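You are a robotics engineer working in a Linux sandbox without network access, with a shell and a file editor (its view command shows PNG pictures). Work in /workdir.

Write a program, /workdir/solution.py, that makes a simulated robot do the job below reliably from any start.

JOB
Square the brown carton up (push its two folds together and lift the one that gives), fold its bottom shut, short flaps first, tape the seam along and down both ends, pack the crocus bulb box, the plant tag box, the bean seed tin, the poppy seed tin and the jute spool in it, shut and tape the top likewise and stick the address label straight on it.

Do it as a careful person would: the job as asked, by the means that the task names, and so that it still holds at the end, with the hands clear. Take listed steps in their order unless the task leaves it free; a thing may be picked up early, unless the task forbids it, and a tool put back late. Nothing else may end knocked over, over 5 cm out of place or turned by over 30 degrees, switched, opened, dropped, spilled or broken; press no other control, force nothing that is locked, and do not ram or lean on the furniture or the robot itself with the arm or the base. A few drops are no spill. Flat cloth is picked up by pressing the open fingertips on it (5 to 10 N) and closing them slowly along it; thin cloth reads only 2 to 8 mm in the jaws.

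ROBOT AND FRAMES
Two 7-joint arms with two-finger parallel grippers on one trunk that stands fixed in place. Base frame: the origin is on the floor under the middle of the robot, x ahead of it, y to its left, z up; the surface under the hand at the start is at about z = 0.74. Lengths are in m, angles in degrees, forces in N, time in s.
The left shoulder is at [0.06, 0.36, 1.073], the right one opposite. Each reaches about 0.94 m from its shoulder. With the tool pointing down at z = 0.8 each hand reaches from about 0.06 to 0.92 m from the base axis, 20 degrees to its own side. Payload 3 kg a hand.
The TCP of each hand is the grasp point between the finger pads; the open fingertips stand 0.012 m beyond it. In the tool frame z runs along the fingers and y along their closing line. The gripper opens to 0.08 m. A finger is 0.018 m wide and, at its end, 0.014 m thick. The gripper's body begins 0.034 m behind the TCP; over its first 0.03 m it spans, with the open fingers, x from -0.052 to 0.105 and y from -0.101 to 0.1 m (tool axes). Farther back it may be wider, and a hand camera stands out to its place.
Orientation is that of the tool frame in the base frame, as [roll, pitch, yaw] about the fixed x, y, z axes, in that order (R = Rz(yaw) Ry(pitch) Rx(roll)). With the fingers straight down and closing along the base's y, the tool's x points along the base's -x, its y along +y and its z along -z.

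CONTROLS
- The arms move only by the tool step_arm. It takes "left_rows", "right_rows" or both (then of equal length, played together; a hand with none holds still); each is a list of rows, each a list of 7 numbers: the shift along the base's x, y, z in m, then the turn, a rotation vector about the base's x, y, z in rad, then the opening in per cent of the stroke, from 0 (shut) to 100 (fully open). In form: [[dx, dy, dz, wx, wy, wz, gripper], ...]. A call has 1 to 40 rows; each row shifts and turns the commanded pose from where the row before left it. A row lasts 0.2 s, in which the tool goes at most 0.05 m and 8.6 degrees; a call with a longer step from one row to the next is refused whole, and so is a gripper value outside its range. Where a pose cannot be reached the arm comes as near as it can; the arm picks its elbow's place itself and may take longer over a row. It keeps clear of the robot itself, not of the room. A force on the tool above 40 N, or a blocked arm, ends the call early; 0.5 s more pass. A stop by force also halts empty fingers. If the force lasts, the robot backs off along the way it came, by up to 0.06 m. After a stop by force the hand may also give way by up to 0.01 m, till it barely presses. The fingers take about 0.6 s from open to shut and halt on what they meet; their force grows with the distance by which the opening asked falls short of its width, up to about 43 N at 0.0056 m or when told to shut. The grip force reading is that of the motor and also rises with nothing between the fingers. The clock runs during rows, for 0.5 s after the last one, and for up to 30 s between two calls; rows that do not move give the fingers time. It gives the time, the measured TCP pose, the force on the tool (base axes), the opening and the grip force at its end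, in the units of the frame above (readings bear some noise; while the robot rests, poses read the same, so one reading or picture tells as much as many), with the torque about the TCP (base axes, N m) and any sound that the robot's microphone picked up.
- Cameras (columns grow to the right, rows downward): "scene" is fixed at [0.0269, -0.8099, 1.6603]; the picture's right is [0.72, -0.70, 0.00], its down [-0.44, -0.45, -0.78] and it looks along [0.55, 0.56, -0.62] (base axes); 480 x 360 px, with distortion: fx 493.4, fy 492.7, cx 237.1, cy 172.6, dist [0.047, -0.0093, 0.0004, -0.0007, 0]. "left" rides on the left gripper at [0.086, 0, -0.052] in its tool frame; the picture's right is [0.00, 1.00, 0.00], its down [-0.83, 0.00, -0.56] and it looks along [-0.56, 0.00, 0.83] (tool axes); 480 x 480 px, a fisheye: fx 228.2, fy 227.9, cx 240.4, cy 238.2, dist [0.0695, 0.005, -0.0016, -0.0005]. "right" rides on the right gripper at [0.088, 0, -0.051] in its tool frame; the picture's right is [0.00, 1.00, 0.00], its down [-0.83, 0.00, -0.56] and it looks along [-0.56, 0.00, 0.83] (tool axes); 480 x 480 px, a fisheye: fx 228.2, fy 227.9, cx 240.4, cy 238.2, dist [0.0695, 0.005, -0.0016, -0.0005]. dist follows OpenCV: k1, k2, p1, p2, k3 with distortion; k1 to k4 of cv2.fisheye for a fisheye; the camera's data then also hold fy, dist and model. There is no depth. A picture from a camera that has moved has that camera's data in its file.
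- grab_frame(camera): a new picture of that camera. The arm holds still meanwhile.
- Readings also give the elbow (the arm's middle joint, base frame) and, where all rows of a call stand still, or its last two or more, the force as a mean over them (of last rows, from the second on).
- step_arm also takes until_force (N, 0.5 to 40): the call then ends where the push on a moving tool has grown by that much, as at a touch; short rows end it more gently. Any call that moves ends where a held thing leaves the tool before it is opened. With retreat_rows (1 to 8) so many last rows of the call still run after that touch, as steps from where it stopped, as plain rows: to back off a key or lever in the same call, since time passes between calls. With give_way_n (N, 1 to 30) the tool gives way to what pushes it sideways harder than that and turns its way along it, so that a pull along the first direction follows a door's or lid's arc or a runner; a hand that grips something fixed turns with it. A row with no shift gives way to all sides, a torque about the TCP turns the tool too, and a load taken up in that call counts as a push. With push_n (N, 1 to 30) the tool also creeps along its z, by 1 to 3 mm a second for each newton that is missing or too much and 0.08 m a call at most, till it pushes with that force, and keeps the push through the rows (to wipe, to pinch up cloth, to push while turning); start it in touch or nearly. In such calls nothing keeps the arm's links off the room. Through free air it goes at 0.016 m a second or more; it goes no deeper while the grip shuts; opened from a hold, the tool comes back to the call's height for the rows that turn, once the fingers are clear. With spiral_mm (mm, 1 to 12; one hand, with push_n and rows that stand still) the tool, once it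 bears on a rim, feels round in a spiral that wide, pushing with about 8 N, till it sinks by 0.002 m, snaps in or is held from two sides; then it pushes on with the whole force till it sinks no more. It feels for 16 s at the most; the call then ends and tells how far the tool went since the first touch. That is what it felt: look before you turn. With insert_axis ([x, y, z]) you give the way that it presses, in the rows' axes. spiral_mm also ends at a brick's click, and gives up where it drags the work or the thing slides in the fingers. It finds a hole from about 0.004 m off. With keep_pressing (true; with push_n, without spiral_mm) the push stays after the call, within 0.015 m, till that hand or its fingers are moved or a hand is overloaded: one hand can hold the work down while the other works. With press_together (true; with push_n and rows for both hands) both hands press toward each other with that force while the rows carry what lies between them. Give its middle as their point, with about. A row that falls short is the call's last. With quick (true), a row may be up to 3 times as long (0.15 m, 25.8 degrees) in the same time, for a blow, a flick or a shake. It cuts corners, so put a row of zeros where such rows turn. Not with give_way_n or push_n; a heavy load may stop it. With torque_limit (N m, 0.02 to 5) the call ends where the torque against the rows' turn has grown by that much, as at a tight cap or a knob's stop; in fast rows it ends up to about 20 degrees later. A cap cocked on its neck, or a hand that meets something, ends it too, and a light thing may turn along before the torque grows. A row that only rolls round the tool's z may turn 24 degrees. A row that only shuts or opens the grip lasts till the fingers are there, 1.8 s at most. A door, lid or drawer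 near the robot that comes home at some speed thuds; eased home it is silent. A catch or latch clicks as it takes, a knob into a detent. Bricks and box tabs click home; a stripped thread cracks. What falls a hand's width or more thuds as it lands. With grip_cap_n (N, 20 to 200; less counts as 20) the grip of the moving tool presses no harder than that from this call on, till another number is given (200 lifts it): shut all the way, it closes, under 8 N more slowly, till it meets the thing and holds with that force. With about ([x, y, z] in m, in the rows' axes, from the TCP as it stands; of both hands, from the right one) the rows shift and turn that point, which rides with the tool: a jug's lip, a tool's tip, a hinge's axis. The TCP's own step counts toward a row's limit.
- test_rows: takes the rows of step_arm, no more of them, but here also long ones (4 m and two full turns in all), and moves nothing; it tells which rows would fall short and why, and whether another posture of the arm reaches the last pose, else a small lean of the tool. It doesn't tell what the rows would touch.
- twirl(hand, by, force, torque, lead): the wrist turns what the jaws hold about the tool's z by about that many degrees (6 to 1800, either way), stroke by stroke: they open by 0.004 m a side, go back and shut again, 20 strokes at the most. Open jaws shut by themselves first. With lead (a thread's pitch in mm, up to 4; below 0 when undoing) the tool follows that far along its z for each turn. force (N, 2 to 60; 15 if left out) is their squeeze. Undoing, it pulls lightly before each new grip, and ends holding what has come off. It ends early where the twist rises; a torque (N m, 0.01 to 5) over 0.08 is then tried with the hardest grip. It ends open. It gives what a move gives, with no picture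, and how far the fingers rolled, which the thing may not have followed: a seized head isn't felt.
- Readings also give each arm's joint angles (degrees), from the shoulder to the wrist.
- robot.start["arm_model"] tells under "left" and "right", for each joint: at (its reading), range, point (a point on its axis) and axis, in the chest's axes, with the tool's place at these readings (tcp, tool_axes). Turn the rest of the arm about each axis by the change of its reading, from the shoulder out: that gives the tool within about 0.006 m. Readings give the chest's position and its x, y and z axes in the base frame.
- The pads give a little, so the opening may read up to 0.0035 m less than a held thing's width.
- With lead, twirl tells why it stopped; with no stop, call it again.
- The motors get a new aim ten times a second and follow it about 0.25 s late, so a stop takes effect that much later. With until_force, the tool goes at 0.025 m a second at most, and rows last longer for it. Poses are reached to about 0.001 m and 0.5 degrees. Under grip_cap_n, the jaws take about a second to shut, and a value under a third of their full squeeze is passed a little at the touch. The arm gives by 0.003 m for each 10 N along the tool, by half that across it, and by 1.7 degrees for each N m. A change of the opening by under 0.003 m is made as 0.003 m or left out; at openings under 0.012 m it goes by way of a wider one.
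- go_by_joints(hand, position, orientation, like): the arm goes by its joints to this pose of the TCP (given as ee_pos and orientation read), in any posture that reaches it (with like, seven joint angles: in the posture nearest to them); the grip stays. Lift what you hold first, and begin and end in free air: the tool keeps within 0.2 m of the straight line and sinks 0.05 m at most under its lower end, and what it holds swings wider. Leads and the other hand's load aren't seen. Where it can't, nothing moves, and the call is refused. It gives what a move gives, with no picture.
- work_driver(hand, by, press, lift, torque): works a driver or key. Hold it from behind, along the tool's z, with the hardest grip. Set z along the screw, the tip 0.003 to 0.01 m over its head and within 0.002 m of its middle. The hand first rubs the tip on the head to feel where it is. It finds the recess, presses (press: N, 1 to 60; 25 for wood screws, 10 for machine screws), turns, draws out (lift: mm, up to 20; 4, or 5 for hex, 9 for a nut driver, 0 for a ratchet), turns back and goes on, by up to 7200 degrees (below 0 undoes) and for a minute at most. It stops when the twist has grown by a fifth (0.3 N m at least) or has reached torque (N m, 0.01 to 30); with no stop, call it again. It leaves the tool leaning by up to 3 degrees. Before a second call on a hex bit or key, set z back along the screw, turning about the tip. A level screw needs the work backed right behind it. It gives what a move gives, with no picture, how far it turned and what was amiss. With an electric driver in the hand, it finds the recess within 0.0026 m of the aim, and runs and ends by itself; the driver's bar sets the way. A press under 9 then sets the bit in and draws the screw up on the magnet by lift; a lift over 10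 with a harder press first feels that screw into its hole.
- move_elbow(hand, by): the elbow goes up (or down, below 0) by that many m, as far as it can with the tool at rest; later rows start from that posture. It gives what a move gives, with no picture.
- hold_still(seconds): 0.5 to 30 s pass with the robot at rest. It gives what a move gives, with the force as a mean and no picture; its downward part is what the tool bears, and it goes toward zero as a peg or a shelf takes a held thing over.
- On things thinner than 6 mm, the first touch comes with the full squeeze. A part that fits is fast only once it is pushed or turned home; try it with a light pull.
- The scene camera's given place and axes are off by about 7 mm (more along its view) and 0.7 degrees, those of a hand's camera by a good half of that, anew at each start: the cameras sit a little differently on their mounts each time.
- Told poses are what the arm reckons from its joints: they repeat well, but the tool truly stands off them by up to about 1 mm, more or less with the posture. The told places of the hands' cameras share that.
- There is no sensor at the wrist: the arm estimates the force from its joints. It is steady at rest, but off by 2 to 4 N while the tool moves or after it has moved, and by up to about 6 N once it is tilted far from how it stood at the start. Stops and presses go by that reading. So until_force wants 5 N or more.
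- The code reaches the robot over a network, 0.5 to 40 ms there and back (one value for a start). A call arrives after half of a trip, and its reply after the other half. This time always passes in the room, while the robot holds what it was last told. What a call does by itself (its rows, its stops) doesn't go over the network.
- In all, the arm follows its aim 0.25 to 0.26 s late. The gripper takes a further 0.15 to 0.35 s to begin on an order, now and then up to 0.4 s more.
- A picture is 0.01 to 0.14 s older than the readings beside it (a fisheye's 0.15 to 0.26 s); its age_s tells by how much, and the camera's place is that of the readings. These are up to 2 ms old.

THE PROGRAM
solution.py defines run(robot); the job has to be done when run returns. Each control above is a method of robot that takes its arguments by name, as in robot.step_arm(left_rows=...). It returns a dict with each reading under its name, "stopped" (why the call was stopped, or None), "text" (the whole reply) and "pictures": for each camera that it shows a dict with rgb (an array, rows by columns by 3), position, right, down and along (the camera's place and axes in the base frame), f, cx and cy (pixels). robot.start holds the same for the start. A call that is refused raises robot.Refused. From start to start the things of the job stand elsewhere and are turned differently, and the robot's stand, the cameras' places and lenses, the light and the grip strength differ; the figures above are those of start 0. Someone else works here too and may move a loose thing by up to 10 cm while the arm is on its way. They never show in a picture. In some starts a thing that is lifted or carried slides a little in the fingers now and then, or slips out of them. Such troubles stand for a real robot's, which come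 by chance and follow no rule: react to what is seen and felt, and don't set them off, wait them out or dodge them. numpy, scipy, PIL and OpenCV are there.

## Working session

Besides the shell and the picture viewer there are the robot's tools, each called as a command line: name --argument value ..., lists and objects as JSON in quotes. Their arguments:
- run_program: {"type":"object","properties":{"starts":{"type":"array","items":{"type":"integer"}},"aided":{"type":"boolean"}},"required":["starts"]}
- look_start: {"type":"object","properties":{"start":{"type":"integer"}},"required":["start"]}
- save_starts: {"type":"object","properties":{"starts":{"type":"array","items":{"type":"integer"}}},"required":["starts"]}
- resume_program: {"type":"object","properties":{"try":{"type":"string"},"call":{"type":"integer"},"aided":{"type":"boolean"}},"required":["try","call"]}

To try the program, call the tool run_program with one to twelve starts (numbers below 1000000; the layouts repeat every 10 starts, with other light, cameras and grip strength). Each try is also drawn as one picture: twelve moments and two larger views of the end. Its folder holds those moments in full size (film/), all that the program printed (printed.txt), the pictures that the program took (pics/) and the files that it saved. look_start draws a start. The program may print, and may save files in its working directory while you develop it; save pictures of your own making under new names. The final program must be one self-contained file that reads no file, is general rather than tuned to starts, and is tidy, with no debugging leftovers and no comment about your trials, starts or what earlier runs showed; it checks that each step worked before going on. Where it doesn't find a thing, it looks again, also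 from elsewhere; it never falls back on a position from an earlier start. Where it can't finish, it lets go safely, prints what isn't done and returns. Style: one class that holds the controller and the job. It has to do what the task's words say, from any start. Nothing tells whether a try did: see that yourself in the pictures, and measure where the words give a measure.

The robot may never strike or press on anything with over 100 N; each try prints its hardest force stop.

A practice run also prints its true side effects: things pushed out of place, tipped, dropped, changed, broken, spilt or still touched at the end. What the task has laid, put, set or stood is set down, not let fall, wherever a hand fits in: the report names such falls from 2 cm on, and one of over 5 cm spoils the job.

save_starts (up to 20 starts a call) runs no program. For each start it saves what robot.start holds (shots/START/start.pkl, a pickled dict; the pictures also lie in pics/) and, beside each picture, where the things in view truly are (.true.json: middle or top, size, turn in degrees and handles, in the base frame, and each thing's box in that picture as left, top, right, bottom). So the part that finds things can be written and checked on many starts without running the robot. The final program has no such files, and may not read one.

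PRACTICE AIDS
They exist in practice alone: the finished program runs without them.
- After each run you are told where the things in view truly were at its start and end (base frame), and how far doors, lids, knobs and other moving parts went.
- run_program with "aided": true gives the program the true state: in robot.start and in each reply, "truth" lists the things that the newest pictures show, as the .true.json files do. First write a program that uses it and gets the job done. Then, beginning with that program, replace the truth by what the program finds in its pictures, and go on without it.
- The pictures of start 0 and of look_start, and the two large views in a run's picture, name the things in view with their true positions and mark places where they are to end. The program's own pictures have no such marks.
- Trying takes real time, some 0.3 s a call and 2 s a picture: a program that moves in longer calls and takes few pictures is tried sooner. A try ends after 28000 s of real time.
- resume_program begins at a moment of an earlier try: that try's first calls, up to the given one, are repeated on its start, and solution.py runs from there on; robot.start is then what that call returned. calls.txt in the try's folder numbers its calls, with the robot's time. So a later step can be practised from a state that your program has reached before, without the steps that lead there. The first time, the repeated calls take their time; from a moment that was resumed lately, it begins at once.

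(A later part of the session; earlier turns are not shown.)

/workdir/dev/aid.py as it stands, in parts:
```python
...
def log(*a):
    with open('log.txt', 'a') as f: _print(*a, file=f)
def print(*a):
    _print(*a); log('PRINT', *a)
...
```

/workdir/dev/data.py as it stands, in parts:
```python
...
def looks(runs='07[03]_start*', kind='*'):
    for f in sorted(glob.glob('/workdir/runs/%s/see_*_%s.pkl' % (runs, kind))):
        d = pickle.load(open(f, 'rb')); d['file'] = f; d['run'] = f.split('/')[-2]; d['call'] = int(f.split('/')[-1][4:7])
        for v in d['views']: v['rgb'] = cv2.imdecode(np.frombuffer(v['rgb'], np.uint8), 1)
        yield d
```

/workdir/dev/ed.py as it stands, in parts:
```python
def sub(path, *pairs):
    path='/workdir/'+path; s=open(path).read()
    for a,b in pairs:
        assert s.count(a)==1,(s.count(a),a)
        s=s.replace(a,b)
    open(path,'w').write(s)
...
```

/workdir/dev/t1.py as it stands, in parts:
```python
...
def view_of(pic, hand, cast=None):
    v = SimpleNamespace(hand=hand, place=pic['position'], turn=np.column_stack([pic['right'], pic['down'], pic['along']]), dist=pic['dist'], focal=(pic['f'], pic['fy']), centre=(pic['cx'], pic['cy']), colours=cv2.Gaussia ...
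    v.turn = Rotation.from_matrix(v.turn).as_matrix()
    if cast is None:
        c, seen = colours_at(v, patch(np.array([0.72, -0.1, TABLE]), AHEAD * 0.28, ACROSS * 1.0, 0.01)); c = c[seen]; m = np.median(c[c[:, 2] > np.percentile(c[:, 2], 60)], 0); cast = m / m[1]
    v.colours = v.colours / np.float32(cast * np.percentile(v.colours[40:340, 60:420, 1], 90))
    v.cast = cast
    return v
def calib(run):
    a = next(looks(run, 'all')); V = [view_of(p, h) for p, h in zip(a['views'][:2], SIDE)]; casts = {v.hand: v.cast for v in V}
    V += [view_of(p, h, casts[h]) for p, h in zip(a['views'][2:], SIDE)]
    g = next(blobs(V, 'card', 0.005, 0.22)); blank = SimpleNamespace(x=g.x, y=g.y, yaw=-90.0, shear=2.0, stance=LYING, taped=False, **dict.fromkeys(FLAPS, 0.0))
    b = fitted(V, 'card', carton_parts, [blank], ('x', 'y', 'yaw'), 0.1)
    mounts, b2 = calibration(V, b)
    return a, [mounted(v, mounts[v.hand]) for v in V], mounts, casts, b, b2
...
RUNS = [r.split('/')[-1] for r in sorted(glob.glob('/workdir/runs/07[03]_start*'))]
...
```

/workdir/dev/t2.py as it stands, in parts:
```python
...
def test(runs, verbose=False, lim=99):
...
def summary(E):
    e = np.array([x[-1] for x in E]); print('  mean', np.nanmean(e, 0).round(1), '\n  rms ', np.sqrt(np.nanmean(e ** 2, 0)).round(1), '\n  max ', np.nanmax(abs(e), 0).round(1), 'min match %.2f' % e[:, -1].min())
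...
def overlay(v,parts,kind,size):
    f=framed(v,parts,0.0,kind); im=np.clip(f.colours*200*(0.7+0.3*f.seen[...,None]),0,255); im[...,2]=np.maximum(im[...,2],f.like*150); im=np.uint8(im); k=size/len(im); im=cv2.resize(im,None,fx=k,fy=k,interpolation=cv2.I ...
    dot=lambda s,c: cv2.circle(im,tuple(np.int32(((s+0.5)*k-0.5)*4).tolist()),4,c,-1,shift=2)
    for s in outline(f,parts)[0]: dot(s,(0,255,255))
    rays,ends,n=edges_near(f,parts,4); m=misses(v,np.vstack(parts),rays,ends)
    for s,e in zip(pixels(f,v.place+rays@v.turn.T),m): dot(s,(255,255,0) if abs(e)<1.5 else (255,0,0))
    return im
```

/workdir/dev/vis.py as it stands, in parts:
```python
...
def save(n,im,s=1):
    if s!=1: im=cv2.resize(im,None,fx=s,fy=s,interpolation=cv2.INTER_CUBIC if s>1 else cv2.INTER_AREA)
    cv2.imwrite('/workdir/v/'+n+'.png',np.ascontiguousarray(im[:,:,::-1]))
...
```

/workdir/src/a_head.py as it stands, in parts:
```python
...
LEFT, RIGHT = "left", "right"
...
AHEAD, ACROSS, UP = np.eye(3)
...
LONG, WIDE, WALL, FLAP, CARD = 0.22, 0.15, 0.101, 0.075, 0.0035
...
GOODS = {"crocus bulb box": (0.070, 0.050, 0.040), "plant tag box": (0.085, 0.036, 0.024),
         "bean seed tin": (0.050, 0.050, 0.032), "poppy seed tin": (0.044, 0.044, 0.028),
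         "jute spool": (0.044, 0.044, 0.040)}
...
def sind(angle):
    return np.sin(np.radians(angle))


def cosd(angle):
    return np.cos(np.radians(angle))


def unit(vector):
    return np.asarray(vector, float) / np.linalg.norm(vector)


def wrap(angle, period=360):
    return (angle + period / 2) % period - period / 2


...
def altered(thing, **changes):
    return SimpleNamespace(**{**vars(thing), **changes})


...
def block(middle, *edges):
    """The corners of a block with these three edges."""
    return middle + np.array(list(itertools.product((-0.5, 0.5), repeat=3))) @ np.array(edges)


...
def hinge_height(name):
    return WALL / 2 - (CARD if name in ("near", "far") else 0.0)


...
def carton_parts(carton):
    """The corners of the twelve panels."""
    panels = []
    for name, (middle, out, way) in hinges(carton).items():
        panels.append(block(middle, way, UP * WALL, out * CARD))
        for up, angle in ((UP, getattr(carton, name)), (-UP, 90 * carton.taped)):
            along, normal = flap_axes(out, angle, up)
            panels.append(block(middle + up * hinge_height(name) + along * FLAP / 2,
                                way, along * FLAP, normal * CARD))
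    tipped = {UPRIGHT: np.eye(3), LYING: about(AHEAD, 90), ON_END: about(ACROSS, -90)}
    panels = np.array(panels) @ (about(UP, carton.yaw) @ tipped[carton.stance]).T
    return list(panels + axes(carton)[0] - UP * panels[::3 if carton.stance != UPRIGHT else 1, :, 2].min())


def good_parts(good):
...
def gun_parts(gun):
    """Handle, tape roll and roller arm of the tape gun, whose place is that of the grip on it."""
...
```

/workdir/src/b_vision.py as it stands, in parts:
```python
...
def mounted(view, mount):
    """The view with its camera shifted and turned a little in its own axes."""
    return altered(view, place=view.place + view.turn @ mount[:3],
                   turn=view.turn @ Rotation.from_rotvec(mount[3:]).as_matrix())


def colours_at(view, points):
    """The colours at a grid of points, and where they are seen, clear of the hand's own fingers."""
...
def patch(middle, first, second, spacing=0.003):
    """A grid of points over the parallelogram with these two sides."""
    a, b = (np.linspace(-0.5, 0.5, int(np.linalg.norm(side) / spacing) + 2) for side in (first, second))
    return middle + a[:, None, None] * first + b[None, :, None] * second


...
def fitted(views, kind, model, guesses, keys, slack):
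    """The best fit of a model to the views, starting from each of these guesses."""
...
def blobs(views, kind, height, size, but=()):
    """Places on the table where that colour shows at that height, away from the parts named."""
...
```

```bash
cd /workdir; cat dev/aid.py dev/mk.py dev/data.py dev/t1.py dev/t2.py dev/t3.py dev/off.py dev/b.sh dev/ed.py
```

```text
# ======================================================================= development hooks
import builtins, pickle, base64, sys, traceback, time, json
np.set_printoptions(precision=4, suppress=True, linewidth=200)
_print = builtins.print
def log(*a):
    with open('log.txt', 'a') as f: _print(*a, file=f)
def print(*a):
    _print(*a); log('PRINT', *a)
def short(t):
    if t is None: return 'None'
    return ' '.join('%s=%s' % (k, ('%.4f' % v if k in 'xy' else '%.1f' % v) if isinstance(v, float) else v) for k, v in vars(t).items() if k not in ('size',))

class Spy:
    def __init__(s, robot, n):
        s.r = robot; s.start = robot.start; s.Refused = robot.Refused; s.n = n; s.T = {}; s.fresh = {}; s.npic = 0
        s.note(robot.start)
    def note(s, o):
        for e in o.get('truth') or []:
            k = e['name'].replace('brown carton ', ''); s.T[k] = e; s.fresh[k] = e
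    def __getattr__(s, name):
        f = getattr(s.r, name)
        def call(**k):
            o = f(**k); s.n += 1
            st = [x.name for x in traceback.extract_stack()[:-1] if x.name not in ('move', 'travel', 'hop', 'grip', 'wait', 'unwind', '<listcomp>', 'call')]
            fr = [x for x in traceback.extract_stack()[:-1] if x.name not in ('move', 'travel', 'hop', 'grip', 'wait', 'unwind', '<listcomp>', 'call')][-1]
            if name == 'grab_frame':
                s.note(o); return o
            s.fresh = {}
            extra = [l for l in o['text'].split('\n') if l and not any(l.startswith(x) for x in ('time', 'left_', 'right_', 'chest', 'left joints', 'right joints', 'stops so far'))]
            hs = [h for h in SIDE if h + '_rows' in k or k.get('hand') == h]
            log('  %d %s:%d t%.0f' % (s.n, fr.name, fr.lineno, o['time']), ' | '.join('%s %s F%s w%.1f j%s' % (h[0], np.round(np.array(o[h + '_ee_pos']) * 1000).astype(int).tolist(), np.round(o[h + '_contact_force']).astype(int).tolist(), o[h + '_grip_width'] * 1000, [round(x) for x in o[h + '_joint angles']]) for h in hs).replace(', ', ','), '!! %s' % extra if extra else '')
            return o
        return call

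def truth_carton(F, guess):
    wall = dict(right='front', left='back', far='left' if guess.taped else 'right', near='right' if guess.taped else 'left')
    end = 'top' if guess.taped else 'bottom'
    c = altered(guess)
    for n in FLAPS:
        e = F.get('%s %s flap' % (wall[n], end))
        if e: setattr(c, n, float(e['now']))
    sh = [F[k]['now'] for k in ('left wall', 'right wall') if k in F] + [180 - F[k]['now'] for k in ('back wall',) if k in F]
    if sh: c.shear = float(180 - sh[0] if c.taped else sh[0])
    obs = []
    for i, n in enumerate(hinges(c)):
        for j, k in enumerate(('brown carton' if wall[n] == 'front' else wall[n] + ' wall', '%s %s flap' % (wall[n], end))):
            if k in F: obs.append((3 * i + j, np.array(F[k]['centre'])))
    if len(obs) < 2: return None, None
    def res(v):
        P = carton_parts(altered(c, x=v[0], y=v[1], yaw=v[2]))
        return np.concatenate([P[i].mean(0) - p for i, p in obs])
    r = least_squares(res, [c.x, c.y, c.yaw], x_scale=[0.01, 0.01, 5])
    return altered(c, x=float(r.x[0]), y=float(r.x[1]), yaw=float(r.x[2])), np.abs(r.fun).max()

def truth_good(e, name):
    size = GOODS[name]; axis = None if name.endswith('box') else 2
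    if e['tilt'] > 20: log('   TILTED', name, e['centre'], e['yaw'], e['tilt'], e.get('foot_to_top'))
    return SimpleNamespace(name=name, x=e['centre'][0], y=e['centre'][1], yaw=float(e['yaw']), size=size, axis=axis)
def truth_gun(e):
    if e['tilt'] > 20: log('   GUN TILTED', e['centre'], e['tilt'], e['yaw'], e['handles'])
    h = e['handles'][0]; a = float(e['yaw'])
    return SimpleNamespace(x=h[0] + 0.062 * cosd(a), y=h[1] + 0.062 * sind(a), yaw=a)
def truth_label(e):
    return SimpleNamespace(x=e['centre'][0], y=e['centre'][1], yaw=float(wrap(e['yaw'] + 90, 180)))

class Aided(Packer):
    def peek(s, tag='', cams=('scene',)):
        if tag == 'laid': return log('   laid', [np.round(s.force(h), 1).tolist() for h in SIDE])
        s.robot.fresh = {}
        for c in cams: s.robot.grab_frame(camera=c)
        c, e = truth_carton(s.robot.fresh, s.carton)
        log('PEEK', tag, short(c).replace('stance=upright taped=', 'T'), 'res %s' % (e and round(e, 4)), 'tilt', s.robot.fresh.get('brown carton', {}).get('tilt'), [np.round(s.force(h), 1).tolist() for h in SIDE]); return c
    def mishap(s):
        log('MISHAP', [(x.name, x.lineno) for x in traceback.extract_tb(sys.exc_info()[2])][2:-1])
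        for c in ('scene', 'left', 'right'): s.robot.grab_frame(camera=c)
    def see_all(s):
        s.robot.fresh = {}; F = {}
        s.travel({RIGHT: (np.array([0.66, -0.5, 1.02]), DOWN, 100), **s.parked(LEFT)}); v = s.look(*SIDE); s.robot.grab_frame(camera='scene')
        F = s.robot.fresh; s.keep('again', v, carton=s.carton)
        if 'green tape gun' in F: s.gun = truth_gun(F['green tape gun']); log('  gun', short(s.gun), 'tilt', F['green tape gun']['tilt'], F['green tape gun']['centre'])
        for n in list(s.goods):
            if n in F:
                s.goods[n] = g = truth_good(F[n], n); log('  good', short(g))
                foot, along, left = axes(s.carton); d = axes(g)[0] - foot
                if abs(d @ along) < 0.11 and abs(d @ left) < 0.075: s.spots[(s.free_spots(g, LEFT) + ['left'])[0]].append(s.goods.pop(n))
    def slack(s, h):
        p, R = s.measured(h); d = (p - s.aim[h][0]) * 1000; w = np.degrees(Rotation.from_matrix(R @ s.aim[h][1].T).as_rotvec())
        log('  %d slack' % s.robot.n, h[0], np.round(d, 1), np.round(w, 1))
    def feel(s, tag=''):
        _, along, left = axes(s.carton); top = carton_top(s.carton)
        p, R = s.measured(RIGHT); c = p + R @ ROLLER - top; f = s.force(RIGHT); g = s.force(LEFT); t = np.array(s.reply['right_torque']); a = s.aim[RIGHT][0] + s.aim[RIGHT][1] @ ROLLER - top
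        log('  0 FEEL', tag, np.round(np.array([c @ along, c @ left, c[2]]) * 1000, 1), 'give', np.round(np.array([(c - a) @ along, (c - a)[2]]) * 1000, 1), 'F', np.round([f @ along, f[2]], 1), 'tq %.2f' % (t @ left), 'FL', np.round([g @ along, g[2]], 1), [l for l in s.reply['text'].split('\n') if 'heard' in l])
    def gunpeek(s):
        s.robot.fresh = {}; v = s.look('scene', RIGHT, LEFT); e = s.robot.fresh.get('green tape gun'); p, R = s.measured(RIGHT)
        s.keep('held', v, pose=(p, R), carton=s.carton)
        if e: log('  GUN in hand', np.round((np.array([e['centre'], e['handles'][0]]) - p) @ R * 1000, 1).tolist())
    def keep(s, kind, views, **k):
        s.robot.npic += 1
        vs = [{**v, 'rgb': cv2.imencode('.png', np.ascontiguousarray(v['rgb']))[1].tobytes()} for v in views]
        with open('see_%03d_%s.pkl' % (s.robot.n, kind), 'wb') as f: pickle.dump(dict(kind=kind, views=vs, T=s.robot.T, fresh=s.robot.fresh, **k), f)
    def need(s, *names):
        if any(n not in s.robot.fresh for n in names): s.robot.grab_frame(camera='scene')
        for n in names:
            if n not in s.robot.fresh: log('   STALE', n)
    def find_all(s, views):
        T = s.robot.T
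        for y in (-0.55, -0.45, -0.65):
            if 'green tape gun' not in T or 'address label' not in T:
                s.travel({RIGHT: (np.array([0.66, y, 1.02]), DOWN, 100)}); s.look(RIGHT)
        for y in (0.1, -0.05):
            if any(n not in T for n in GOODS):
                s.travel({LEFT: (np.array([0.72, y, 1.05]), DOWN, 100), **s.parked(RIGHT)}); s.look(LEFT)
        s.carton, e = truth_carton(T, SimpleNamespace(x=0.66, y=-0.15, yaw=float(T['inside']['yaw']), shear=2.0, stance=LYING, taped=False, **dict.fromkeys(FLAPS, 0.0)))
        s.goods = {n: truth_good(T[n], n) for n in GOODS}
        s.gun = s.gun_home = truth_gun(T['green tape gun']); s.label = truth_label(T['address label'])
        s.table_edge = 0.558 if abs(s.carton.x - EDGE8[0]) + abs(s.carton.y - EDGE8[1]) < 0.02 else 0.515
        log('SURVEY', short(s.carton), 'edge', s.table_edge, '\n  gun', short(s.gun), '\n  label', short(s.label))
        s.keep('all', views, carton=s.carton)
    def find_carton(s, views, guess):
        c, e = truth_carton(s.robot.fresh, guess)
        if c is None or e > 0.004:
            s.robot.grab_frame(camera='scene'); c, e = truth_carton(s.robot.fresh, guess)
        log('SEE', short(c), 'res %.4f' % e, ' off %.1f %.1f %.1f' % ((c.x - guess.x) * 1000, (c.y - guess.y) * 1000, c.yaw - guess.yaw))
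        s.keep('carton', views, guess=guess, carton=c)
        for n, g in list(s.goods.items()):
            if n in s.robot.fresh:
                t = truth_good(s.robot.fresh[n], n); d = np.hypot(t.x - g.x, t.y - g.y)
                if d > 0.003: log('   MOVED', n, '%.3f' % d); s.goods[n] = t
        if e > 0.015: raise SystemExit('carton is not as modelled')
        return c
    def find_tape(s, views):
        s.keep('tape', views, carton=s.carton)
    def find_gun(s, views):
        s.need('green tape gun'); g = truth_gun(s.robot.T['green tape gun']) if 'green tape gun' in s.robot.fresh else s.gun; log('SEE gun', short(g), 'was', short(s.gun)); s.keep('gun', views, guess=s.gun, gun=g); return g
    def find_good(s, views, name):
        s.need(name); g = truth_good(s.robot.T[name], name); log('SEE', name, short(g), 'was', short(s.goods[name])); s.keep('good', views, name=name, guess=s.goods[name], good=g); return g
    def find_label(s, views):
        s.need('address label'); g = truth_label(s.robot.T['address label']); log('SEE label', short(g), 'was', short(s.label)); s.keep('label', views, guess=s.label, label=g); return g

def checkpointed(name):
    f = getattr(Packer, name)
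    def g(s, *a, **k):
        if not getattr(s, '_depth', 0):
            state = {k: v for k, v in vars(s).items() if k not in ('robot', 'reply')}
            with open('state_%03d.pkl' % s.robot.n, 'wb') as fh: pickle.dump(state, fh)
            log('STEP', name, 'call', s.robot.n)
        s._depth = getattr(s, '_depth', 0) + 1
        try: return f(s, *a, **k)
        finally: s._depth -= 1
    g.__name__ = name; g.__doc__ = f.__doc__
    setattr(Aided, name, g)
for _n in STEPS: checkpointed(_n)

def run(robot):
    p = Aided(Spy(robot, RESUME_CALL))
    if RESUME: vars(p).update(pickle.loads(base64.b64decode(RESUME)))
    if RESUME: PATCH(p)
    try: p.work()
    except BaseException as e:
        log('EXC', ''.join(traceback.format_exception(e)[-4:]))
        for c in ('scene', 'left', 'right'): p.robot.grab_frame(camera=c)
    log('END', p.robot.n)
"""mk.py [final | RUN CALL]: builds solution.py"""
import sys, glob, base64, os
os.chdir('/workdir')
src = ''.join(open(f).read() for f in sorted(glob.glob('src/*.py')))
if sys.argv[1:] != ['final']:
    state, call = None, 0
    if len(sys.argv) > 2:
        call = int(sys.argv[2]); state = base64.b64encode(open(glob.glob('runs/%s*/state_%03d.pkl' % (sys.argv[1], call))[0], 'rb').read())
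    src += '\nRESUME, RESUME_CALL = %r, %d\n' % (state, call) + open('dev/conf.py').read() + open('dev/aid.py').read()
    if os.environ.get('EXP'): src += open('dev/exp.py').read()
open('solution.py', 'w').write(src)
compile(src, 'solution.py', 'exec')
from off import *
import vis
def looks(runs='07[03]_start*', kind='*'):
    for f in sorted(glob.glob('/workdir/runs/%s/see_*_%s.pkl' % (runs, kind))):
        d = pickle.load(open(f, 'rb')); d['file'] = f; d['run'] = f.split('/')[-2]; d['call'] = int(f.split('/')[-1][4:7])
        for v in d['views']: v['rgb'] = cv2.imdecode(np.frombuffer(v['rgb'], np.uint8), 1)
        yield d
from data import *
def view_of(pic, hand, cast=None):
    v = SimpleNamespace(hand=hand, place=pic['position'], turn=np.column_stack([pic['right'], pic['down'], pic['along']]), dist=pic['dist'], focal=(pic['f'], pic['fy']), centre=(pic['cx'], pic['cy']), colours=cv2.GaussianBlur(np.float32(pic['rgb']), (0, 0), 0.6))
    v.turn = Rotation.from_matrix(v.turn).as_matrix()
    if cast is None:
        c, seen = colours_at(v, patch(np.array([0.72, -0.1, TABLE]), AHEAD * 0.28, ACROSS * 1.0, 0.01)); c = c[seen]; m = np.median(c[c[:, 2] > np.percentile(c[:, 2], 60)], 0); cast = m / m[1]
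    v.colours = v.colours / np.float32(cast * np.percentile(v.colours[40:340, 60:420, 1], 90))
    v.cast = cast
    return v
def calib(run):
    a = next(looks(run, 'all')); V = [view_of(p, h) for p, h in zip(a['views'][:2], SIDE)]; casts = {v.hand: v.cast for v in V}
    V += [view_of(p, h, casts[h]) for p, h in zip(a['views'][2:], SIDE)]
    g = next(blobs(V, 'card', 0.005, 0.22)); blank = SimpleNamespace(x=g.x, y=g.y, yaw=-90.0, shear=2.0, stance=LYING, taped=False, **dict.fromkeys(FLAPS, 0.0))
    b = fitted(V, 'card', carton_parts, [blank], ('x', 'y', 'yaw'), 0.1)
    mounts, b2 = calibration(V, b)
    return a, [mounted(v, mounts[v.hand]) for v in V], mounts, casts, b, b2
def err(c, t, keys):
    return ' '.join('%.1f' % ((getattr(c, k) - getattr(t, k)) * (1000 if k in 'xy' else 1)) for k in keys)
def draw(views, parts, kind='card', size=400):
    ims = []
    for v in views:
        f = framed(v, parts, 0.03, kind); im = np.uint8(np.clip(f.colours * 200 * (0.6 + 0.4 * f.seen[..., None]), 0, 255)); k = size / len(im); im = cv2.resize(im, None, fx=k, fy=k, interpolation=cv2.INTER_CUBIC)
        for s in outline(f, parts)[0]: cv2.circle(im, tuple(np.int32(((s + 0.5) * k - 0.5) * 4).tolist()), 3, (0, 255, 255), -1, shift=2)
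        ims.append(im)
    return ims
RUNS = [r.split('/')[-1] for r in sorted(glob.glob('/workdir/runs/07[03]_start*'))]
if __name__ == '__main__':
    C = {}
    for run in RUNS:
        t = time.time(); a, V, mounts, casts, b, b2 = calib(run); C[run] = mounts, casts
        b3 = fitted(V, 'card', carton_parts, [b2], ('x', 'y', 'yaw'), 0.01)
        print(run[4:], err(b, a['carton'], ('x', 'y', 'yaw')), 'm%.2f' % b.match, '->', err(b2, a['carton'], ('x', 'y', 'yaw')), 'm%.2f' % b3.match, [np.round(m * np.repeat([1000, 57.3], 3), 1).tolist() for m in mounts.values()], '%.1fs' % (time.time() - t))
    pickle.dump(C, open('calib.pkl', 'wb'))
from t1 import *
import off
def keys_of(g):
    if g.stance == LYING: return ('x', 'y', 'yaw') + ('shear',) * (g.shear > 10)
    if g.stance == ON_END: return ('x', 'y', 'yaw')
    return ('x', 'y', 'yaw') + ('shear',) * (not g.taped) + tuple(n for n in FLAPS if getattr(g, n) < 75)
def test(runs, verbose=False, lim=99):
    E = []
    for run in runs:
        a, V, mounts, casts, b, b2 = calib(run)
        if verbose: print(run, [np.round(m * np.repeat([1000, 57.3], 3), 1).tolist() for m in mounts.values()])
        for d in list(looks(run, 'carton'))[:lim]:
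            W = [mounted(view_of(p, h, casts[h]), mounts[h]) for p, h in zip(d['views'], SIDE)]; g, t = d['guess'], d['carton']; K = keys_of(g)
            c = fitted(W, 'card', carton_parts, [g], K, 0.03)
            e = [(getattr(c, k) - getattr(t, k)) * (1000 if k in 'xy' else 1) if k in K else np.nan for k in ('x', 'y', 'yaw', 'shear', *FLAPS)]
            E.append((run, d['call'], g, c, np.array(e + [c.match])))
    return E
def summary(E):
    e = np.array([x[-1] for x in E]); print('  mean', np.nanmean(e, 0).round(1), '\n  rms ', np.sqrt(np.nanmean(e ** 2, 0)).round(1), '\n  max ', np.nanmax(abs(e), 0).round(1), 'min match %.2f' % e[:, -1].min())
if __name__ == '__main__':
    for p in (1, 5, 15, 1000):
        off.PRIOR = p; t = time.time(); E = test(RUNS[2:10:2], lim=10); print(p, '%.1fs each' % ((time.time() - t) / len(E))); summary(E)
def diag(run, calls, size=520, thing=None):
    a,V,mounts,casts,b,b2=calib(run); D={d['call']:d for d in looks(run,'carton')}; ims=[]
    for call in calls:
        d=D[call]; parts=carton_parts(thing or d['carton'])
        for p,h in zip(d['views'],SIDE):
            v=mounted(view_of(p,h,casts[h]),mounts[h]); ims.append(overlay(v,parts,'card',size))
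    return ims
def overlay(v,parts,kind,size):
    f=framed(v,parts,0.0,kind); im=np.clip(f.colours*200*(0.7+0.3*f.seen[...,None]),0,255); im[...,2]=np.maximum(im[...,2],f.like*150); im=np.uint8(im); k=size/len(im); im=cv2.resize(im,None,fx=k,fy=k,interpolation=cv2.INTER_CUBIC)
    dot=lambda s,c: cv2.circle(im,tuple(np.int32(((s+0.5)*k-0.5)*4).tolist()),4,c,-1,shift=2)
    for s in outline(f,parts)[0]: dot(s,(0,255,255))
    rays,ends,n=edges_near(f,parts,4); m=misses(v,np.vstack(parts),rays,ends)
    for s,e in zip(pixels(f,v.place+rays@v.turn.T),m): dot(s,(255,255,0) if abs(e)<1.5 else (255,0,0))
    return im
from t2 import *
def parts_with(carton,g):
    panels=[]
    for name,(middle,out,way) in hinges(carton).items():
        k=int(name in('near','far')); u=unit(way)
        panels.append(block(middle,way+u*g[4+k],UP*WALL,out*CARD))
        for up,angle in ((UP,getattr(carton,name)),(-UP,90*carton.taped)):
            along,normal=flap_axes(out,angle,up); L=FLAP+g[2+k]
            panels.append(block(middle+up*hinge_height(name)+along*L/2,way+u*g[k],along*L,normal*CARD))
    tipped={UPRIGHT:np.eye(3),LYING:about(AHEAD,90),ON_END:about(ACROSS,-90)}
    R=(about(UP,carton.yaw)@tipped[carton.stance]).T
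    ref=np.array(carton_parts(carton)); panels=np.array(panels)@R
    return list(panels+ref[0].mean(0)-panels[0].mean(0))
TM={}
for run in RUNS[1::2]:
    a,V,mounts,casts,b,b2=calib(run); L=[]
    for d in list(looks(run,'carton'))[:10]:
        for p,h in zip(d['views'],SIDE): L.append((view_of(p,h,casts[h]),d['carton']))
    x=np.r_[mounts[LEFT],mounts[RIGHT],-.005,-.005,0,0,0,0,0]; M=lambda x,h:x[:6] if h==LEFT else x[6:12]
    for reach in (5,3):
        Ed=[edges_near(framed(mounted(v,M(x,v.hand)),parts_with(c,x[12:]),0.0,'card'),parts_with(c,x[12:]),reach) for v,c in L]
        def f(x):
            P={id(c):np.vstack(parts_with(c,x[12:])) for v,c in L[::2]}
            return np.concatenate([misses(mounted(v,M(x,v.hand)),P[id(c)],r,e)+x[18]*1000 for (v,c),(r,e,_) in zip(L,Ed)])
        r=least_squares(f,x,loss='cauchy',x_scale=0.001,max_nfev=8); x=r.x
    S=np.repeat([1000,57.3],3)
    print(run[4:],'geom',(x[12:]*1000).round(1),'med %.2f'%np.median(abs(r.fun)),'\n  true ',(x[:6]*S).round(1),(x[6:12]*S).round(1),'\n  calib',(mounts[LEFT]*S).round(1),(mounts[RIGHT]*S).round(1))
"""offline harness: from off import *"""
import glob, sys, pickle, json, time
sys.path.insert(0, '/workdir/dev')
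exec(''.join(open(f).read() for f in sorted(glob.glob('/workdir/src/*.py'))))
np.set_printoptions(precision=3, suppress=True, linewidth=200)
def blank_packer():
    return Packer(SimpleNamespace(start=pickle.load(open('/workdir/shots/0/start.pkl', 'rb'))))
def from_state(run, call):
    p = blank_packer(); vars(p).update(pickle.load(open(glob.glob('/workdir/runs/%s*/state_%03d.pkl' % (run, call))[0], 'rb'))); return p
#!/bin/bash
# b.sh RUN: digest of a batch
for r in /workdir/runs/${1}_*; do echo "== $(basename $r) $(grep -c ^STEP $r/log.txt) steps; last: $(grep ^STEP $r/log.txt | tail -1); $(tail -1 $r/log.txt | cut -c1-100)"; grep -E '^(MISHAP|EXC|PRINT [^cpbj]|PRINT ca)|TILTED|MOVED|Error|SystemExit' $r/log.txt | cut -c1-${W:-150} | head -${N:-8}; done
def sub(path, *pairs):
    path='/workdir/'+path; s=open(path).read()
    for a,b in pairs:
        assert s.count(a)==1,(s.count(a),a)
        s=s.replace(a,b)
    open(path,'w').write(s)
def between(path, first, last, new):
    """replaces from the line starting with first up to (not including) last"""
    path='/workdir/'+path; s=open(path).read()
    assert s.count(first)==1,(s.count(first),first)
    i=s.index(first); j=s.index(last,i+1) if last else len(s)
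    open(path,'w').write(s[:i]+new+s[j:])
```

```bash
cd /workdir/dev; python3 - <<'E'
from ed import *
sub('src/a_head.py',("""            panels.append(block(middle + up * hinge_height(name) + along * FLAP / 2,
                                way, along * FLAP, normal * CARD))""","""            panels.append(block(middle + up * hinge_height(name) + along * (FLAP + 0.001) / 2,
                                way - unit(way) * 2 * CARD, along * (FLAP + 0.001), normal * CARD))"""))
E
cat > t4.py <<'E'
from t2 import *
E = test(RUNS[1::2]); summary(E)
import collections
G=collections.defaultdict(list)
for run,call,g,c,e in E: G[(g.stance,g.taped,round(g.shear),round(g.near),round(g.left))].append(e)
for k,v in G.items(): print(k,len(v),np.nanmean(v,0).round(1),np.nanmax(np.abs(v),0).round(1))
E
python3 t1.py 2>&1 | cut -c1-200; python3 -W ignore t4.py | cut -c1-220 | head -50
```

```text
start1 -1.4 4.7 0.3 m0.50 -> 0.4 1.2 -0.0 m0.80 [[-0.7, 3.3, 6.2, -0.0, 0.2, -0.1], [2.5, -3.1, 9.2, 0.0, -0.1, 0.1]] 0.8s
start10 2.7 1.9 0.2 m0.71 -> 0.7 1.2 0.0 m0.81 [[-1.0, -1.1, 2.9, 0.1, -0.3, 0.1], [1.5, -2.5, 2.3, 0.0, -0.1, -0.2]] 0.8s
start12 -0.4 -4.0 -0.7 m0.51 -> -1.8 1.7 -0.4 m0.80 [[1.4, -2.2, 9.5, 0.1, 0.4, 0.4], [2.7, 0.7, -3.0, -0.1, 0.3, -0.2]] 0.7s
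start13 2.9 -0.2 0.3 m0.68 -> 0.2 0.2 0.2 m0.84 [[-2.1, 0.1, 0.5, 0.1, -0.2, -0.1], [2.8, -0.0, 2.7, 0.0, 0.2, -0.1]] 0.8s
start14 -1.2 -1.1 -1.0 m0.68 -> -1.0 0.4 -0.7 m0.83 [[-0.7, 2.9, 9.2, 0.0, -0.0, 0.1], [0.7, 1.1, 2.6, 0.0, 0.0, -0.4]] 0.7s
start15 -2.3 0.1 -1.0 m0.58 -> -2.6 1.2 -0.6 m0.81 [[-1.9, -3.7, 5.3, 0.4, -0.1, 0.3], [-0.7, 0.8, -1.9, -0.1, -0.1, -0.0]] 0.8s
start16 3.3 0.3 -0.5 m0.53 -> 0.2 1.3 -0.3 m0.82 [[-3.7, -0.4, -1.3, 0.1, -0.2, 0.3], [0.6, -2.5, 10.1, -0.2, -0.0, -0.1]] 0.8s
start17 -0.6 1.8 -0.4 m0.54 -> 0.2 0.1 -0.3 m0.80 [[-2.4, -0.0, 5.4, 0.1, -0.1, -0.1], [-0.2, 0.1, 8.3, -0.2, -0.1, -0.2]] 0.7s
start18 -1.5 2.6 -0.5 m0.61 -> -3.6 1.7 -0.3 m0.83 [[-3.1, -0.1, 7.8, 0.0, -0.3, 0.3], [1.8, -0.6, 1.5, 0.0, 0.1, -0.2]] 0.8s
start19 -5.0 -3.5 -0.6 m0.54 -> -3.5 0.0 -0.3 m0.83 [[1.2, -1.6, 7.0, -0.2, 0.1, 0.0], [3.4, 3.6, 7.8, -0.3, -0.2, 0.3]] 0.8s
  mean [-0.7 -1.  -0.1 -0.2  1.4  1.8  0.4  1.3  0.7] 
  rms  [7.8 2.5 0.8 0.8 5.9 2.7 4.8 3.5 0.7] 
  max  [48.3 12.5  4.2  2.  34.6  9.  23.8 17.8  0.9] min match 0.35
('lying', False, 2, 0, 0) 6 [-2.3  0.8 -0.2  nan  nan  nan  nan  nan  0.8] [3.6 2.2 0.7 nan nan nan nan nan 0.9]
('lying', False, 56, 0, 0) 5 [-2.8  1.9  0.3 -0.7  nan  nan  nan  nan  0.7] [5.4 4.3 0.7 2.  nan nan nan nan 0.8]
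('upright', False, 58, 0, 0) 2 [-1.7 -1.2 -0.4  0.2  1.8  6.4  0.9  3.4  0.7] [1.9 1.5 0.6 0.3 2.  7.3 1.1 4.4 0.7]
('upright', False, 90, 0, -34) 5 [-2.4 -0.6  0.2  0.1  1.7  3.8  0.1  2.1  0.5] [3.3 2.  0.8 0.8 3.6 5.2 2.4 4.4 0.5]
('upright', False, 90, 88, -40) 4 [-1.8 -0.3 -0.1  0.8  1.1  nan  0.3  nan  0.5] [2.7 0.5 0.7 1.  2.9 nan 1.1 nan 0.5]
('upright', False, 89, 92, 0) 2 [-1.6 -1.9 -0.1  0.   4.9  nan  1.5  nan  0.7] [1.7 2.3 0.4 0.1 6.6 nan 3.  nan 0.8]
('upright', False, 89, 89, 53) 4 [-1.7 -1.8 -0.9 -0.8  1.4  nan  9.8  nan  0.6] [ 3.7  2.5  1.6  1.2  3.1  nan 22.8  nan  0.7]
('upright', False, 88, 90, 90) 1 [-1.3 -1.2 -1.2 -1.1  nan  nan  nan  nan  0.7] [1.3 1.2 1.2 1.1 nan nan nan nan 0.7]
('on end', True, 88, 0, 0) 1 [-0.6  2.1  0.5  nan  nan  nan  nan  nan  0.4] [0.6 2.1 0.5 nan nan nan nan nan 0.4]
('upright', True, 92, 0, 2) 1 [-1.  -1.3 -0.5  nan  5.6  2.   2.2  1.3  0.8] [1.  1.3 0.5 nan 5.6 2.  2.2 1.3 0.8]
('upright', True, 92, 1, -71) 1 [-0.9 -2.2 -0.2  nan  3.9  2.3 -0.7  1.2  0.6] [0.9 2.2 0.2 nan 3.9 2.3 0.7 1.2 0.6]
('upright', True, 92, 1, -65) 8 [-1.8 -1.2 -0.1  nan  3.2  1.6 -1.9  1.8  0.6] [3.3 2.2 0.3 nan 3.8 2.7 5.4 3.1 0.7]
('upright', False, 57, 0, 0) 2 [-1.1  0.5 -0.3  0.2  1.   3.5  1.5  4.   0.6] [2.  1.8 0.8 0.6 1.7 4.3 2.  6.  0.7]
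('upright', False, 89, 91, 0) 1 [-1.3 -1.7  0.  -0.5  3.4  nan  0.5  nan  0.7] [1.3 1.7 0.  0.5 3.4 nan 0.5 nan 0.7]
('upright', False, 89, 90, 90) 4 [-1.7 -0.4 -0.4 -1.   nan  nan  nan  nan  0.7] [3.1 2.  1.3 1.6 nan nan nan nan 0.8]
('on end', True, 89, 0, 0) 2 [-1.2 -1.1 -0.1  nan  nan  nan  nan  nan  0.5] [1.7 2.2 0.5 nan nan nan nan nan 0.6]
('upright', True, 91, 0, 1) 2 [-2.  -1.9 -0.3  nan  2.6  0.7  1.   1.2  0.8] [2.2 2.5 0.5 nan 2.7 0.9 1.1 2.2 0.8]
('upright', True, 91, 1, -71) 2 [-2.  -1.8 -0.2  nan  2.6  0.8  0.7  1.4  0.7] [2.2 2.  0.3 nan 3.6 1.1 1.2 2.5 0.8]
('upright', True, 91, 1, -66) 17 [-2.1 -1.9 -0.1  nan  2.2  0.7  0.1  1.3  0.7] [3.  2.7 0.4 nan 4.2 1.1 1.3 2.5 0.8]
('upright', False, 89, 88, -40) 1 [-1.5  3.2 -0.4 -0.2 -0.4  nan  0.7  nan  0.4] [1.5 3.2 0.4 0.2 0.4 nan 0.7 nan 0.4]
('upright', False, 89, 95, 0) 1 [-2.3  2.2  0.4 -0.3 -0.5  nan  5.5  nan  0.7] [2.3 2.2 0.4 0.3 0.5 nan 5.5 nan 0.7]
('upright', False, 88, 89, 53) 1 [-2.8  2.1 -0.1  0.1  3.   nan  2.4  nan  0.7] [2.8 2.1 0.1 0.1 3.  nan 2.4 nan 0.7]
('on end', True, 92, 0, 0) 1 [-1.4  1.9  0.2  nan  nan  nan  nan  nan  0.3] [1.4 1.9 0.2 nan nan nan nan nan 0.3]
('upright', True, 91, 0, 0) 1 [ 45.9  -9.3   4.2   nan -19.8  -0.   -2.9   3.2   0.6] [45.9  9.3  4.2  nan 19.8  0.   2.9  3.2  0.6]
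('upright', False, 56, 0, 0) 1 [-3.5 -1.8 -0.5  1.2  3.4  9.   1.4  0.9  0.6] [3.5 1.8 0.5 1.2 3.4 9.  1.4 0.9 0.6]
('upright', False, 90, 92, 0) 1 [-3.9 -0.8  0.8 -0.5  6.1  nan -0.9  nan  0.7] [3.9 0.8 0.8 0.5 6.1 nan 0.9 nan 0.7]
('on end', True, 90, 0, 0) 1 [-1.1 -2.  -0.9  nan  nan  nan  nan  nan  0.5] [1.1 2.  0.9 nan nan nan nan nan 0.5]
('upright', True, 90, 0, 1) 1 [ 48.3 -12.5   4.    nan -34.6  -0.  -23.8 -17.8   0.4] [48.3 12.5  4.   nan 34.6  0.  23.8 17.8  0.4]
```

```bash
cd /workdir/dev; cat > t5.py <<'E'
from t2 import *
names=set()
for run in RUNS:
    a=next(looks(run,'all')); names|=set(a['T'])
print(sorted(n for n in names if 'flap' not in n and 'wall' not in n))
a,V,mounts,casts,b,b2=calib(RUNS[3])
ims=[np.uint8(np.clip(v.colours*200,0,255))[:400] for v in V]
from PIL import Image
Image.fromarray(np.vstack([np.hstack(ims[:2]),np.hstack(ims[2:])])).save('../v/m.png')
E
python3 t5.py
```

```text
['address label', 'bean seed tin', 'brown carton', 'carton leaflet', 'crocus bulb box', 'green tape gun', 'inside', 'jute spool', 'label feeder', 'plant tag box', 'poppy seed tin']
```

View /workdir/v/m.png

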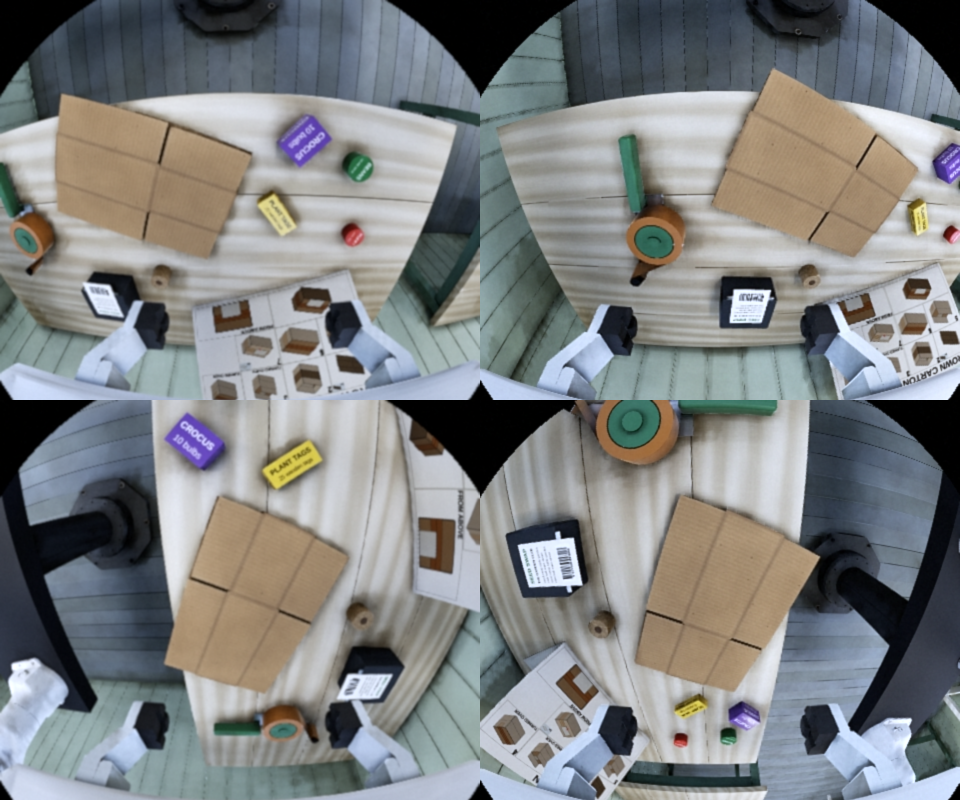

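```bash
cd /workdir/dev; cat > t5.py <<'E'
from t2 import *
def postures(name):
    a,b,c=GOODS[name]
    if name.endswith('box'): return [((a,b,c),None),((a,c,b),None),((b,c,a),None)]
    return [((a,b,c),2),((c,a,b),0)]
def find(V,name,but):
    res=[]
    for spot in itertools.islice(blobs(V,name,GOODS[name][2]*0.8,0.025,but),3):
        G=[altered(spot,name=name,size=s,axis=ax,yaw=float(y)) for s,ax in postures(name) for y in (range(0,180,30) if ax!=2 else [0])]
        res.append(fitted(V,name,good_parts,G,('x','y','yaw'),0.02))
    return res
for run in RUNS:
    a,V,mounts,casts,b,b2=calib(run); T=a['T']; out=[]; t0=time.time()
    e=T['green tape gun']; h=e['handles'][0]; gun=SimpleNamespace(x=h[0]+0.062*cosd(e['yaw']),y=h[1]+0.062*sind(e['yaw']),yaw=e['yaw'])
    for n in GOODS:
        R=find(V,n,carton_parts(b2)+gun_parts(gun)); t=T[n]
        out.append(n[:3]+' '+'/'.join('%.0f,%.0f,%.0f m%.2f%s'%((r.x-t['centre'][0])*1000,(r.y-t['centre'][1])*1000,wrap(r.yaw-t['yaw'],180) if r.axis is None else 0,r.match,'' if r.size==GOODS[n] else '!') for r in R))
    print(run[9:],' | '.join(out),'%.1fs'%(time.time()-t0))
E
python3 -W ignore t5.py
```

```text
1 cro 2,-3,0 m0.74/2,-3,0 m0.77/2,-3,1 m0.78 | pla 1,-4,0 m1.00/1,-4,0 m1.00/1,-4,0 m1.00 | bea 322,202,0 m0.40!/1,-9,0 m0.75!/119,-800,0 m0.29! | pop -2,-1,0 m0.93/-2,-1,0 m0.94 | jut 186,-43,0 m0.56!/-119,-548,0 m0.23!/203,-42,0 m0.54! 2.6s
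10 cro -1,-7,0 m1.00/-1,-7,0 m1.00/-1,-7,0 m1.00 | pla -3,-4,3 m0.78/-3,-4,3 m0.75/-3,-4,2 m0.79 | bea 0,-4,0 m0.85/264,333,0 m0.50!/41,-738,0 m0.18! | pop -3,-3,0 m0.94/-3,-3,0 m0.97 | jut 315,-193,0 m0.52!/-15,-595,0 m0.36!/290,-26,0 m0.53! 2.5s
12 cro -1,-3,1 m0.96/-1,-3,1 m0.94/-1,-3,1 m0.94 | pla -1,-5,0 m0.84/-1,-5,0 m0.85/-1,-5,0 m0.83 | bea -1,-3,0 m0.92/233,429,0 m0.50!/-10,-632,0 m0.21! | pop -1,-3,0 m0.98/-1,-3,0 m0.98/-1,-3,0 m0.98 | jut 75,343,0 m0.65!/64,345,0 m0.43!/73,343,0 m0.59! 2.7s
13 cro -1,-5,1 m0.74/-0,-5,1 m0.76/-1,-5,1 m0.76 | pla -1,-5,-1 m0.93/-1,-5,-1 m0.92/-1,-5,-1 m0.92 | bea -4,-10,0 m0.57!/255,232,0 m0.45!/-1,-9,0 m0.67! | pop -2,-4,0 m1.00/-2,-4,0 m1.00/-2,-4,0 m1.00 | jut -159,-300,0 m0.28!/151,191,0 m0.51!/150,191,0 m0.46! 2.8s
14 cro 0,-4,-0 m0.91/0,-4,-0 m0.90/0,-4,-0 m0.89 | pla 1,-3,0 m0.94/1,-3,0 m0.96/1,-3,0 m0.95 | bea 115,232,0 m0.50!/1,-3,0 m0.89/-61,-763,0 m0.38! | pop -0,-4,0 m0.97/-0,-4,0 m0.98 | jut 128,64,0 m0.40!/129,61,0 m0.51!/-162,-269,0 m0.28! 2.7s
15 cro -1,-1,-0 m1.00/-1,-1,-0 m1.00/-1,-1,-0 m1.00 | pla -3,-1,-0 m0.88/-3,-1,-1 m0.87/-3,-1,-1 m0.86 | bea -2,-7,0 m0.68!/267,176,0 m0.30!/78,-807,0 m0.36! | pop -1,-0,0 m0.99/-1,-0,0 m0.99 | jut 68,-556,0 m0.40!/236,79,0 m0.68!/234,79,0 m0.59! 2.6s
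16 cro -4,-2,1 m0.97/-4,-2,1 m0.97/-4,-2,1 m0.98 | pla 0,-4,2 m0.87/0,-4,2 m0.89/0,-4,2 m0.88 | bea 2,-4,0 m0.93/38,-781,0 m0.23!/4,-782,0 m0.35! | pop -2,-5,0 m0.96/-3,-5,0 m0.96 | jut -71,-391,0 m0.46!/-70,-391,0 m0.43!/160,264,0 m0.52! 2.6s
17 cro -3,-5,1 m0.96/-3,-5,1 m0.97/-3,-5,1 m0.96 | pla 1,-6,-0 m0.98/1,-6,0 m0.98/1,-6,0 m0.98 | bea 0,-4,0 m0.93/212,300,0 m0.40!/40,-717,0 m0.40! | pop -1,-3,0 m0.98/-1,-3,0 m0.98 | jut 69,179,0 m0.31!/65,242,0 m0.46!/-133,-300,0 m0.30! 2.5s
18 cro -1,-3,2 m0.91/-1,-4,1 m0.92/-1,-3,1 m0.91 | pla -3,-3,-0 m0.85/-3,-3,-0 m0.86/-3,-3,-0 m0.87 | bea 15,360,0 m0.25!/-12,-7,0 m0.71!/15,-678,0 m0.30! | pop -4,-3,0 m0.97/-4,-3,0 m0.98/-4,-3,0 m1.00 | jut 268,-504,0 m0.28!/273,-500,0 m0.33!/496,126,0 m0.64! 2.6s
19 cro -6,-4,1 m1.00/-6,-4,1 m1.00/-6,-4,1 m0.97 | pla -3,-9,0 m1.00/-2,-9,0 m0.98/-2,-9,0 m1.00 | bea 197,-646,0 m0.31!/1,-6,0 m0.79/197,-640,0 m0.30! | pop -4,-6,0 m0.95/-12,-13,0 m0.95! | jut 371,-254,0 m0.50!/372,-195,0 m0.67!/79,-664,0 m0.37! 2.5s
```

```bash
cd /workdir/dev; cat > t6.py <<'E'
from t2 import *
from PIL import Image
ims=[];rows=[]
for run in RUNS[1:9:2]:
    a,V,mounts,casts,b,b2=calib(run); T=a['T']; t=T['jute spool']
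    g=SimpleNamespace(x=t['centre'][0],y=t['centre'][1],yaw=0,size=GOODS['jute spool'],axis=2)
    row=[overlay(v,good_parts(g),'jute spool',150) for v in V]
    d=[d for d in looks(run,'good') if d['name']=='jute spool'][:2]
    for x in d:
        p=x['views'][0]; h=LEFT if abs(p['f']-a['views'][0]['f'])<1e-6 and abs(p['cx']-a['views'][0]['cx'])<1e-6 else RIGHT
        row.append(overlay(mounted(view_of(p,h,casts[h]),mounts[h]),good_parts(x['good']),'jute spool',150))
    row+= [np.zeros((150,150,3),np.uint8)]*(6-len(row)); rows.append(np.hstack(row))
    for v in V[:2]:
        c,s=colours_at(v,patch(np.array(t['centre'])+UP*0.02,AHEAD*0.025,ACROSS*0.025)); r,g_,b_=np.log(np.median(c.reshape(-1,3),0)+.035); print(run,s.all(),np.median(c.reshape(-1,3),0).round(2),'hue %.0f chroma %.2f'%(np.degrees(np.arctan2(g_-b_,r-g_)),np.hypot(r-g_,g_-b_)))
Image.fromarray(np.vstack(rows)).save('../v/m.png')
E
python3 -W ignore t6.py
```

```text
073_start10 True [0.66 0.57 0.46] hue 55 chroma 0.25
073_start10 True [0.71 0.65 0.58] hue 48 chroma 0.13
073_start13 False [0.66 0.58 0.5 ] hue 54 chroma 0.18
073_start13 False [0.72 0.66 0.58] hue 56 chroma 0.15
073_start15 True [0.63 0.56 0.46] hue 55 chroma 0.22
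073_start15 True [0.71 0.66 0.59] hue 51 chroma 0.12
073_start17 False [0.68 0.61 0.52] hue 52 chroma 0.18
073_start17 False [0.68 0.6  0.51] hue 52 chroma 0.19
```

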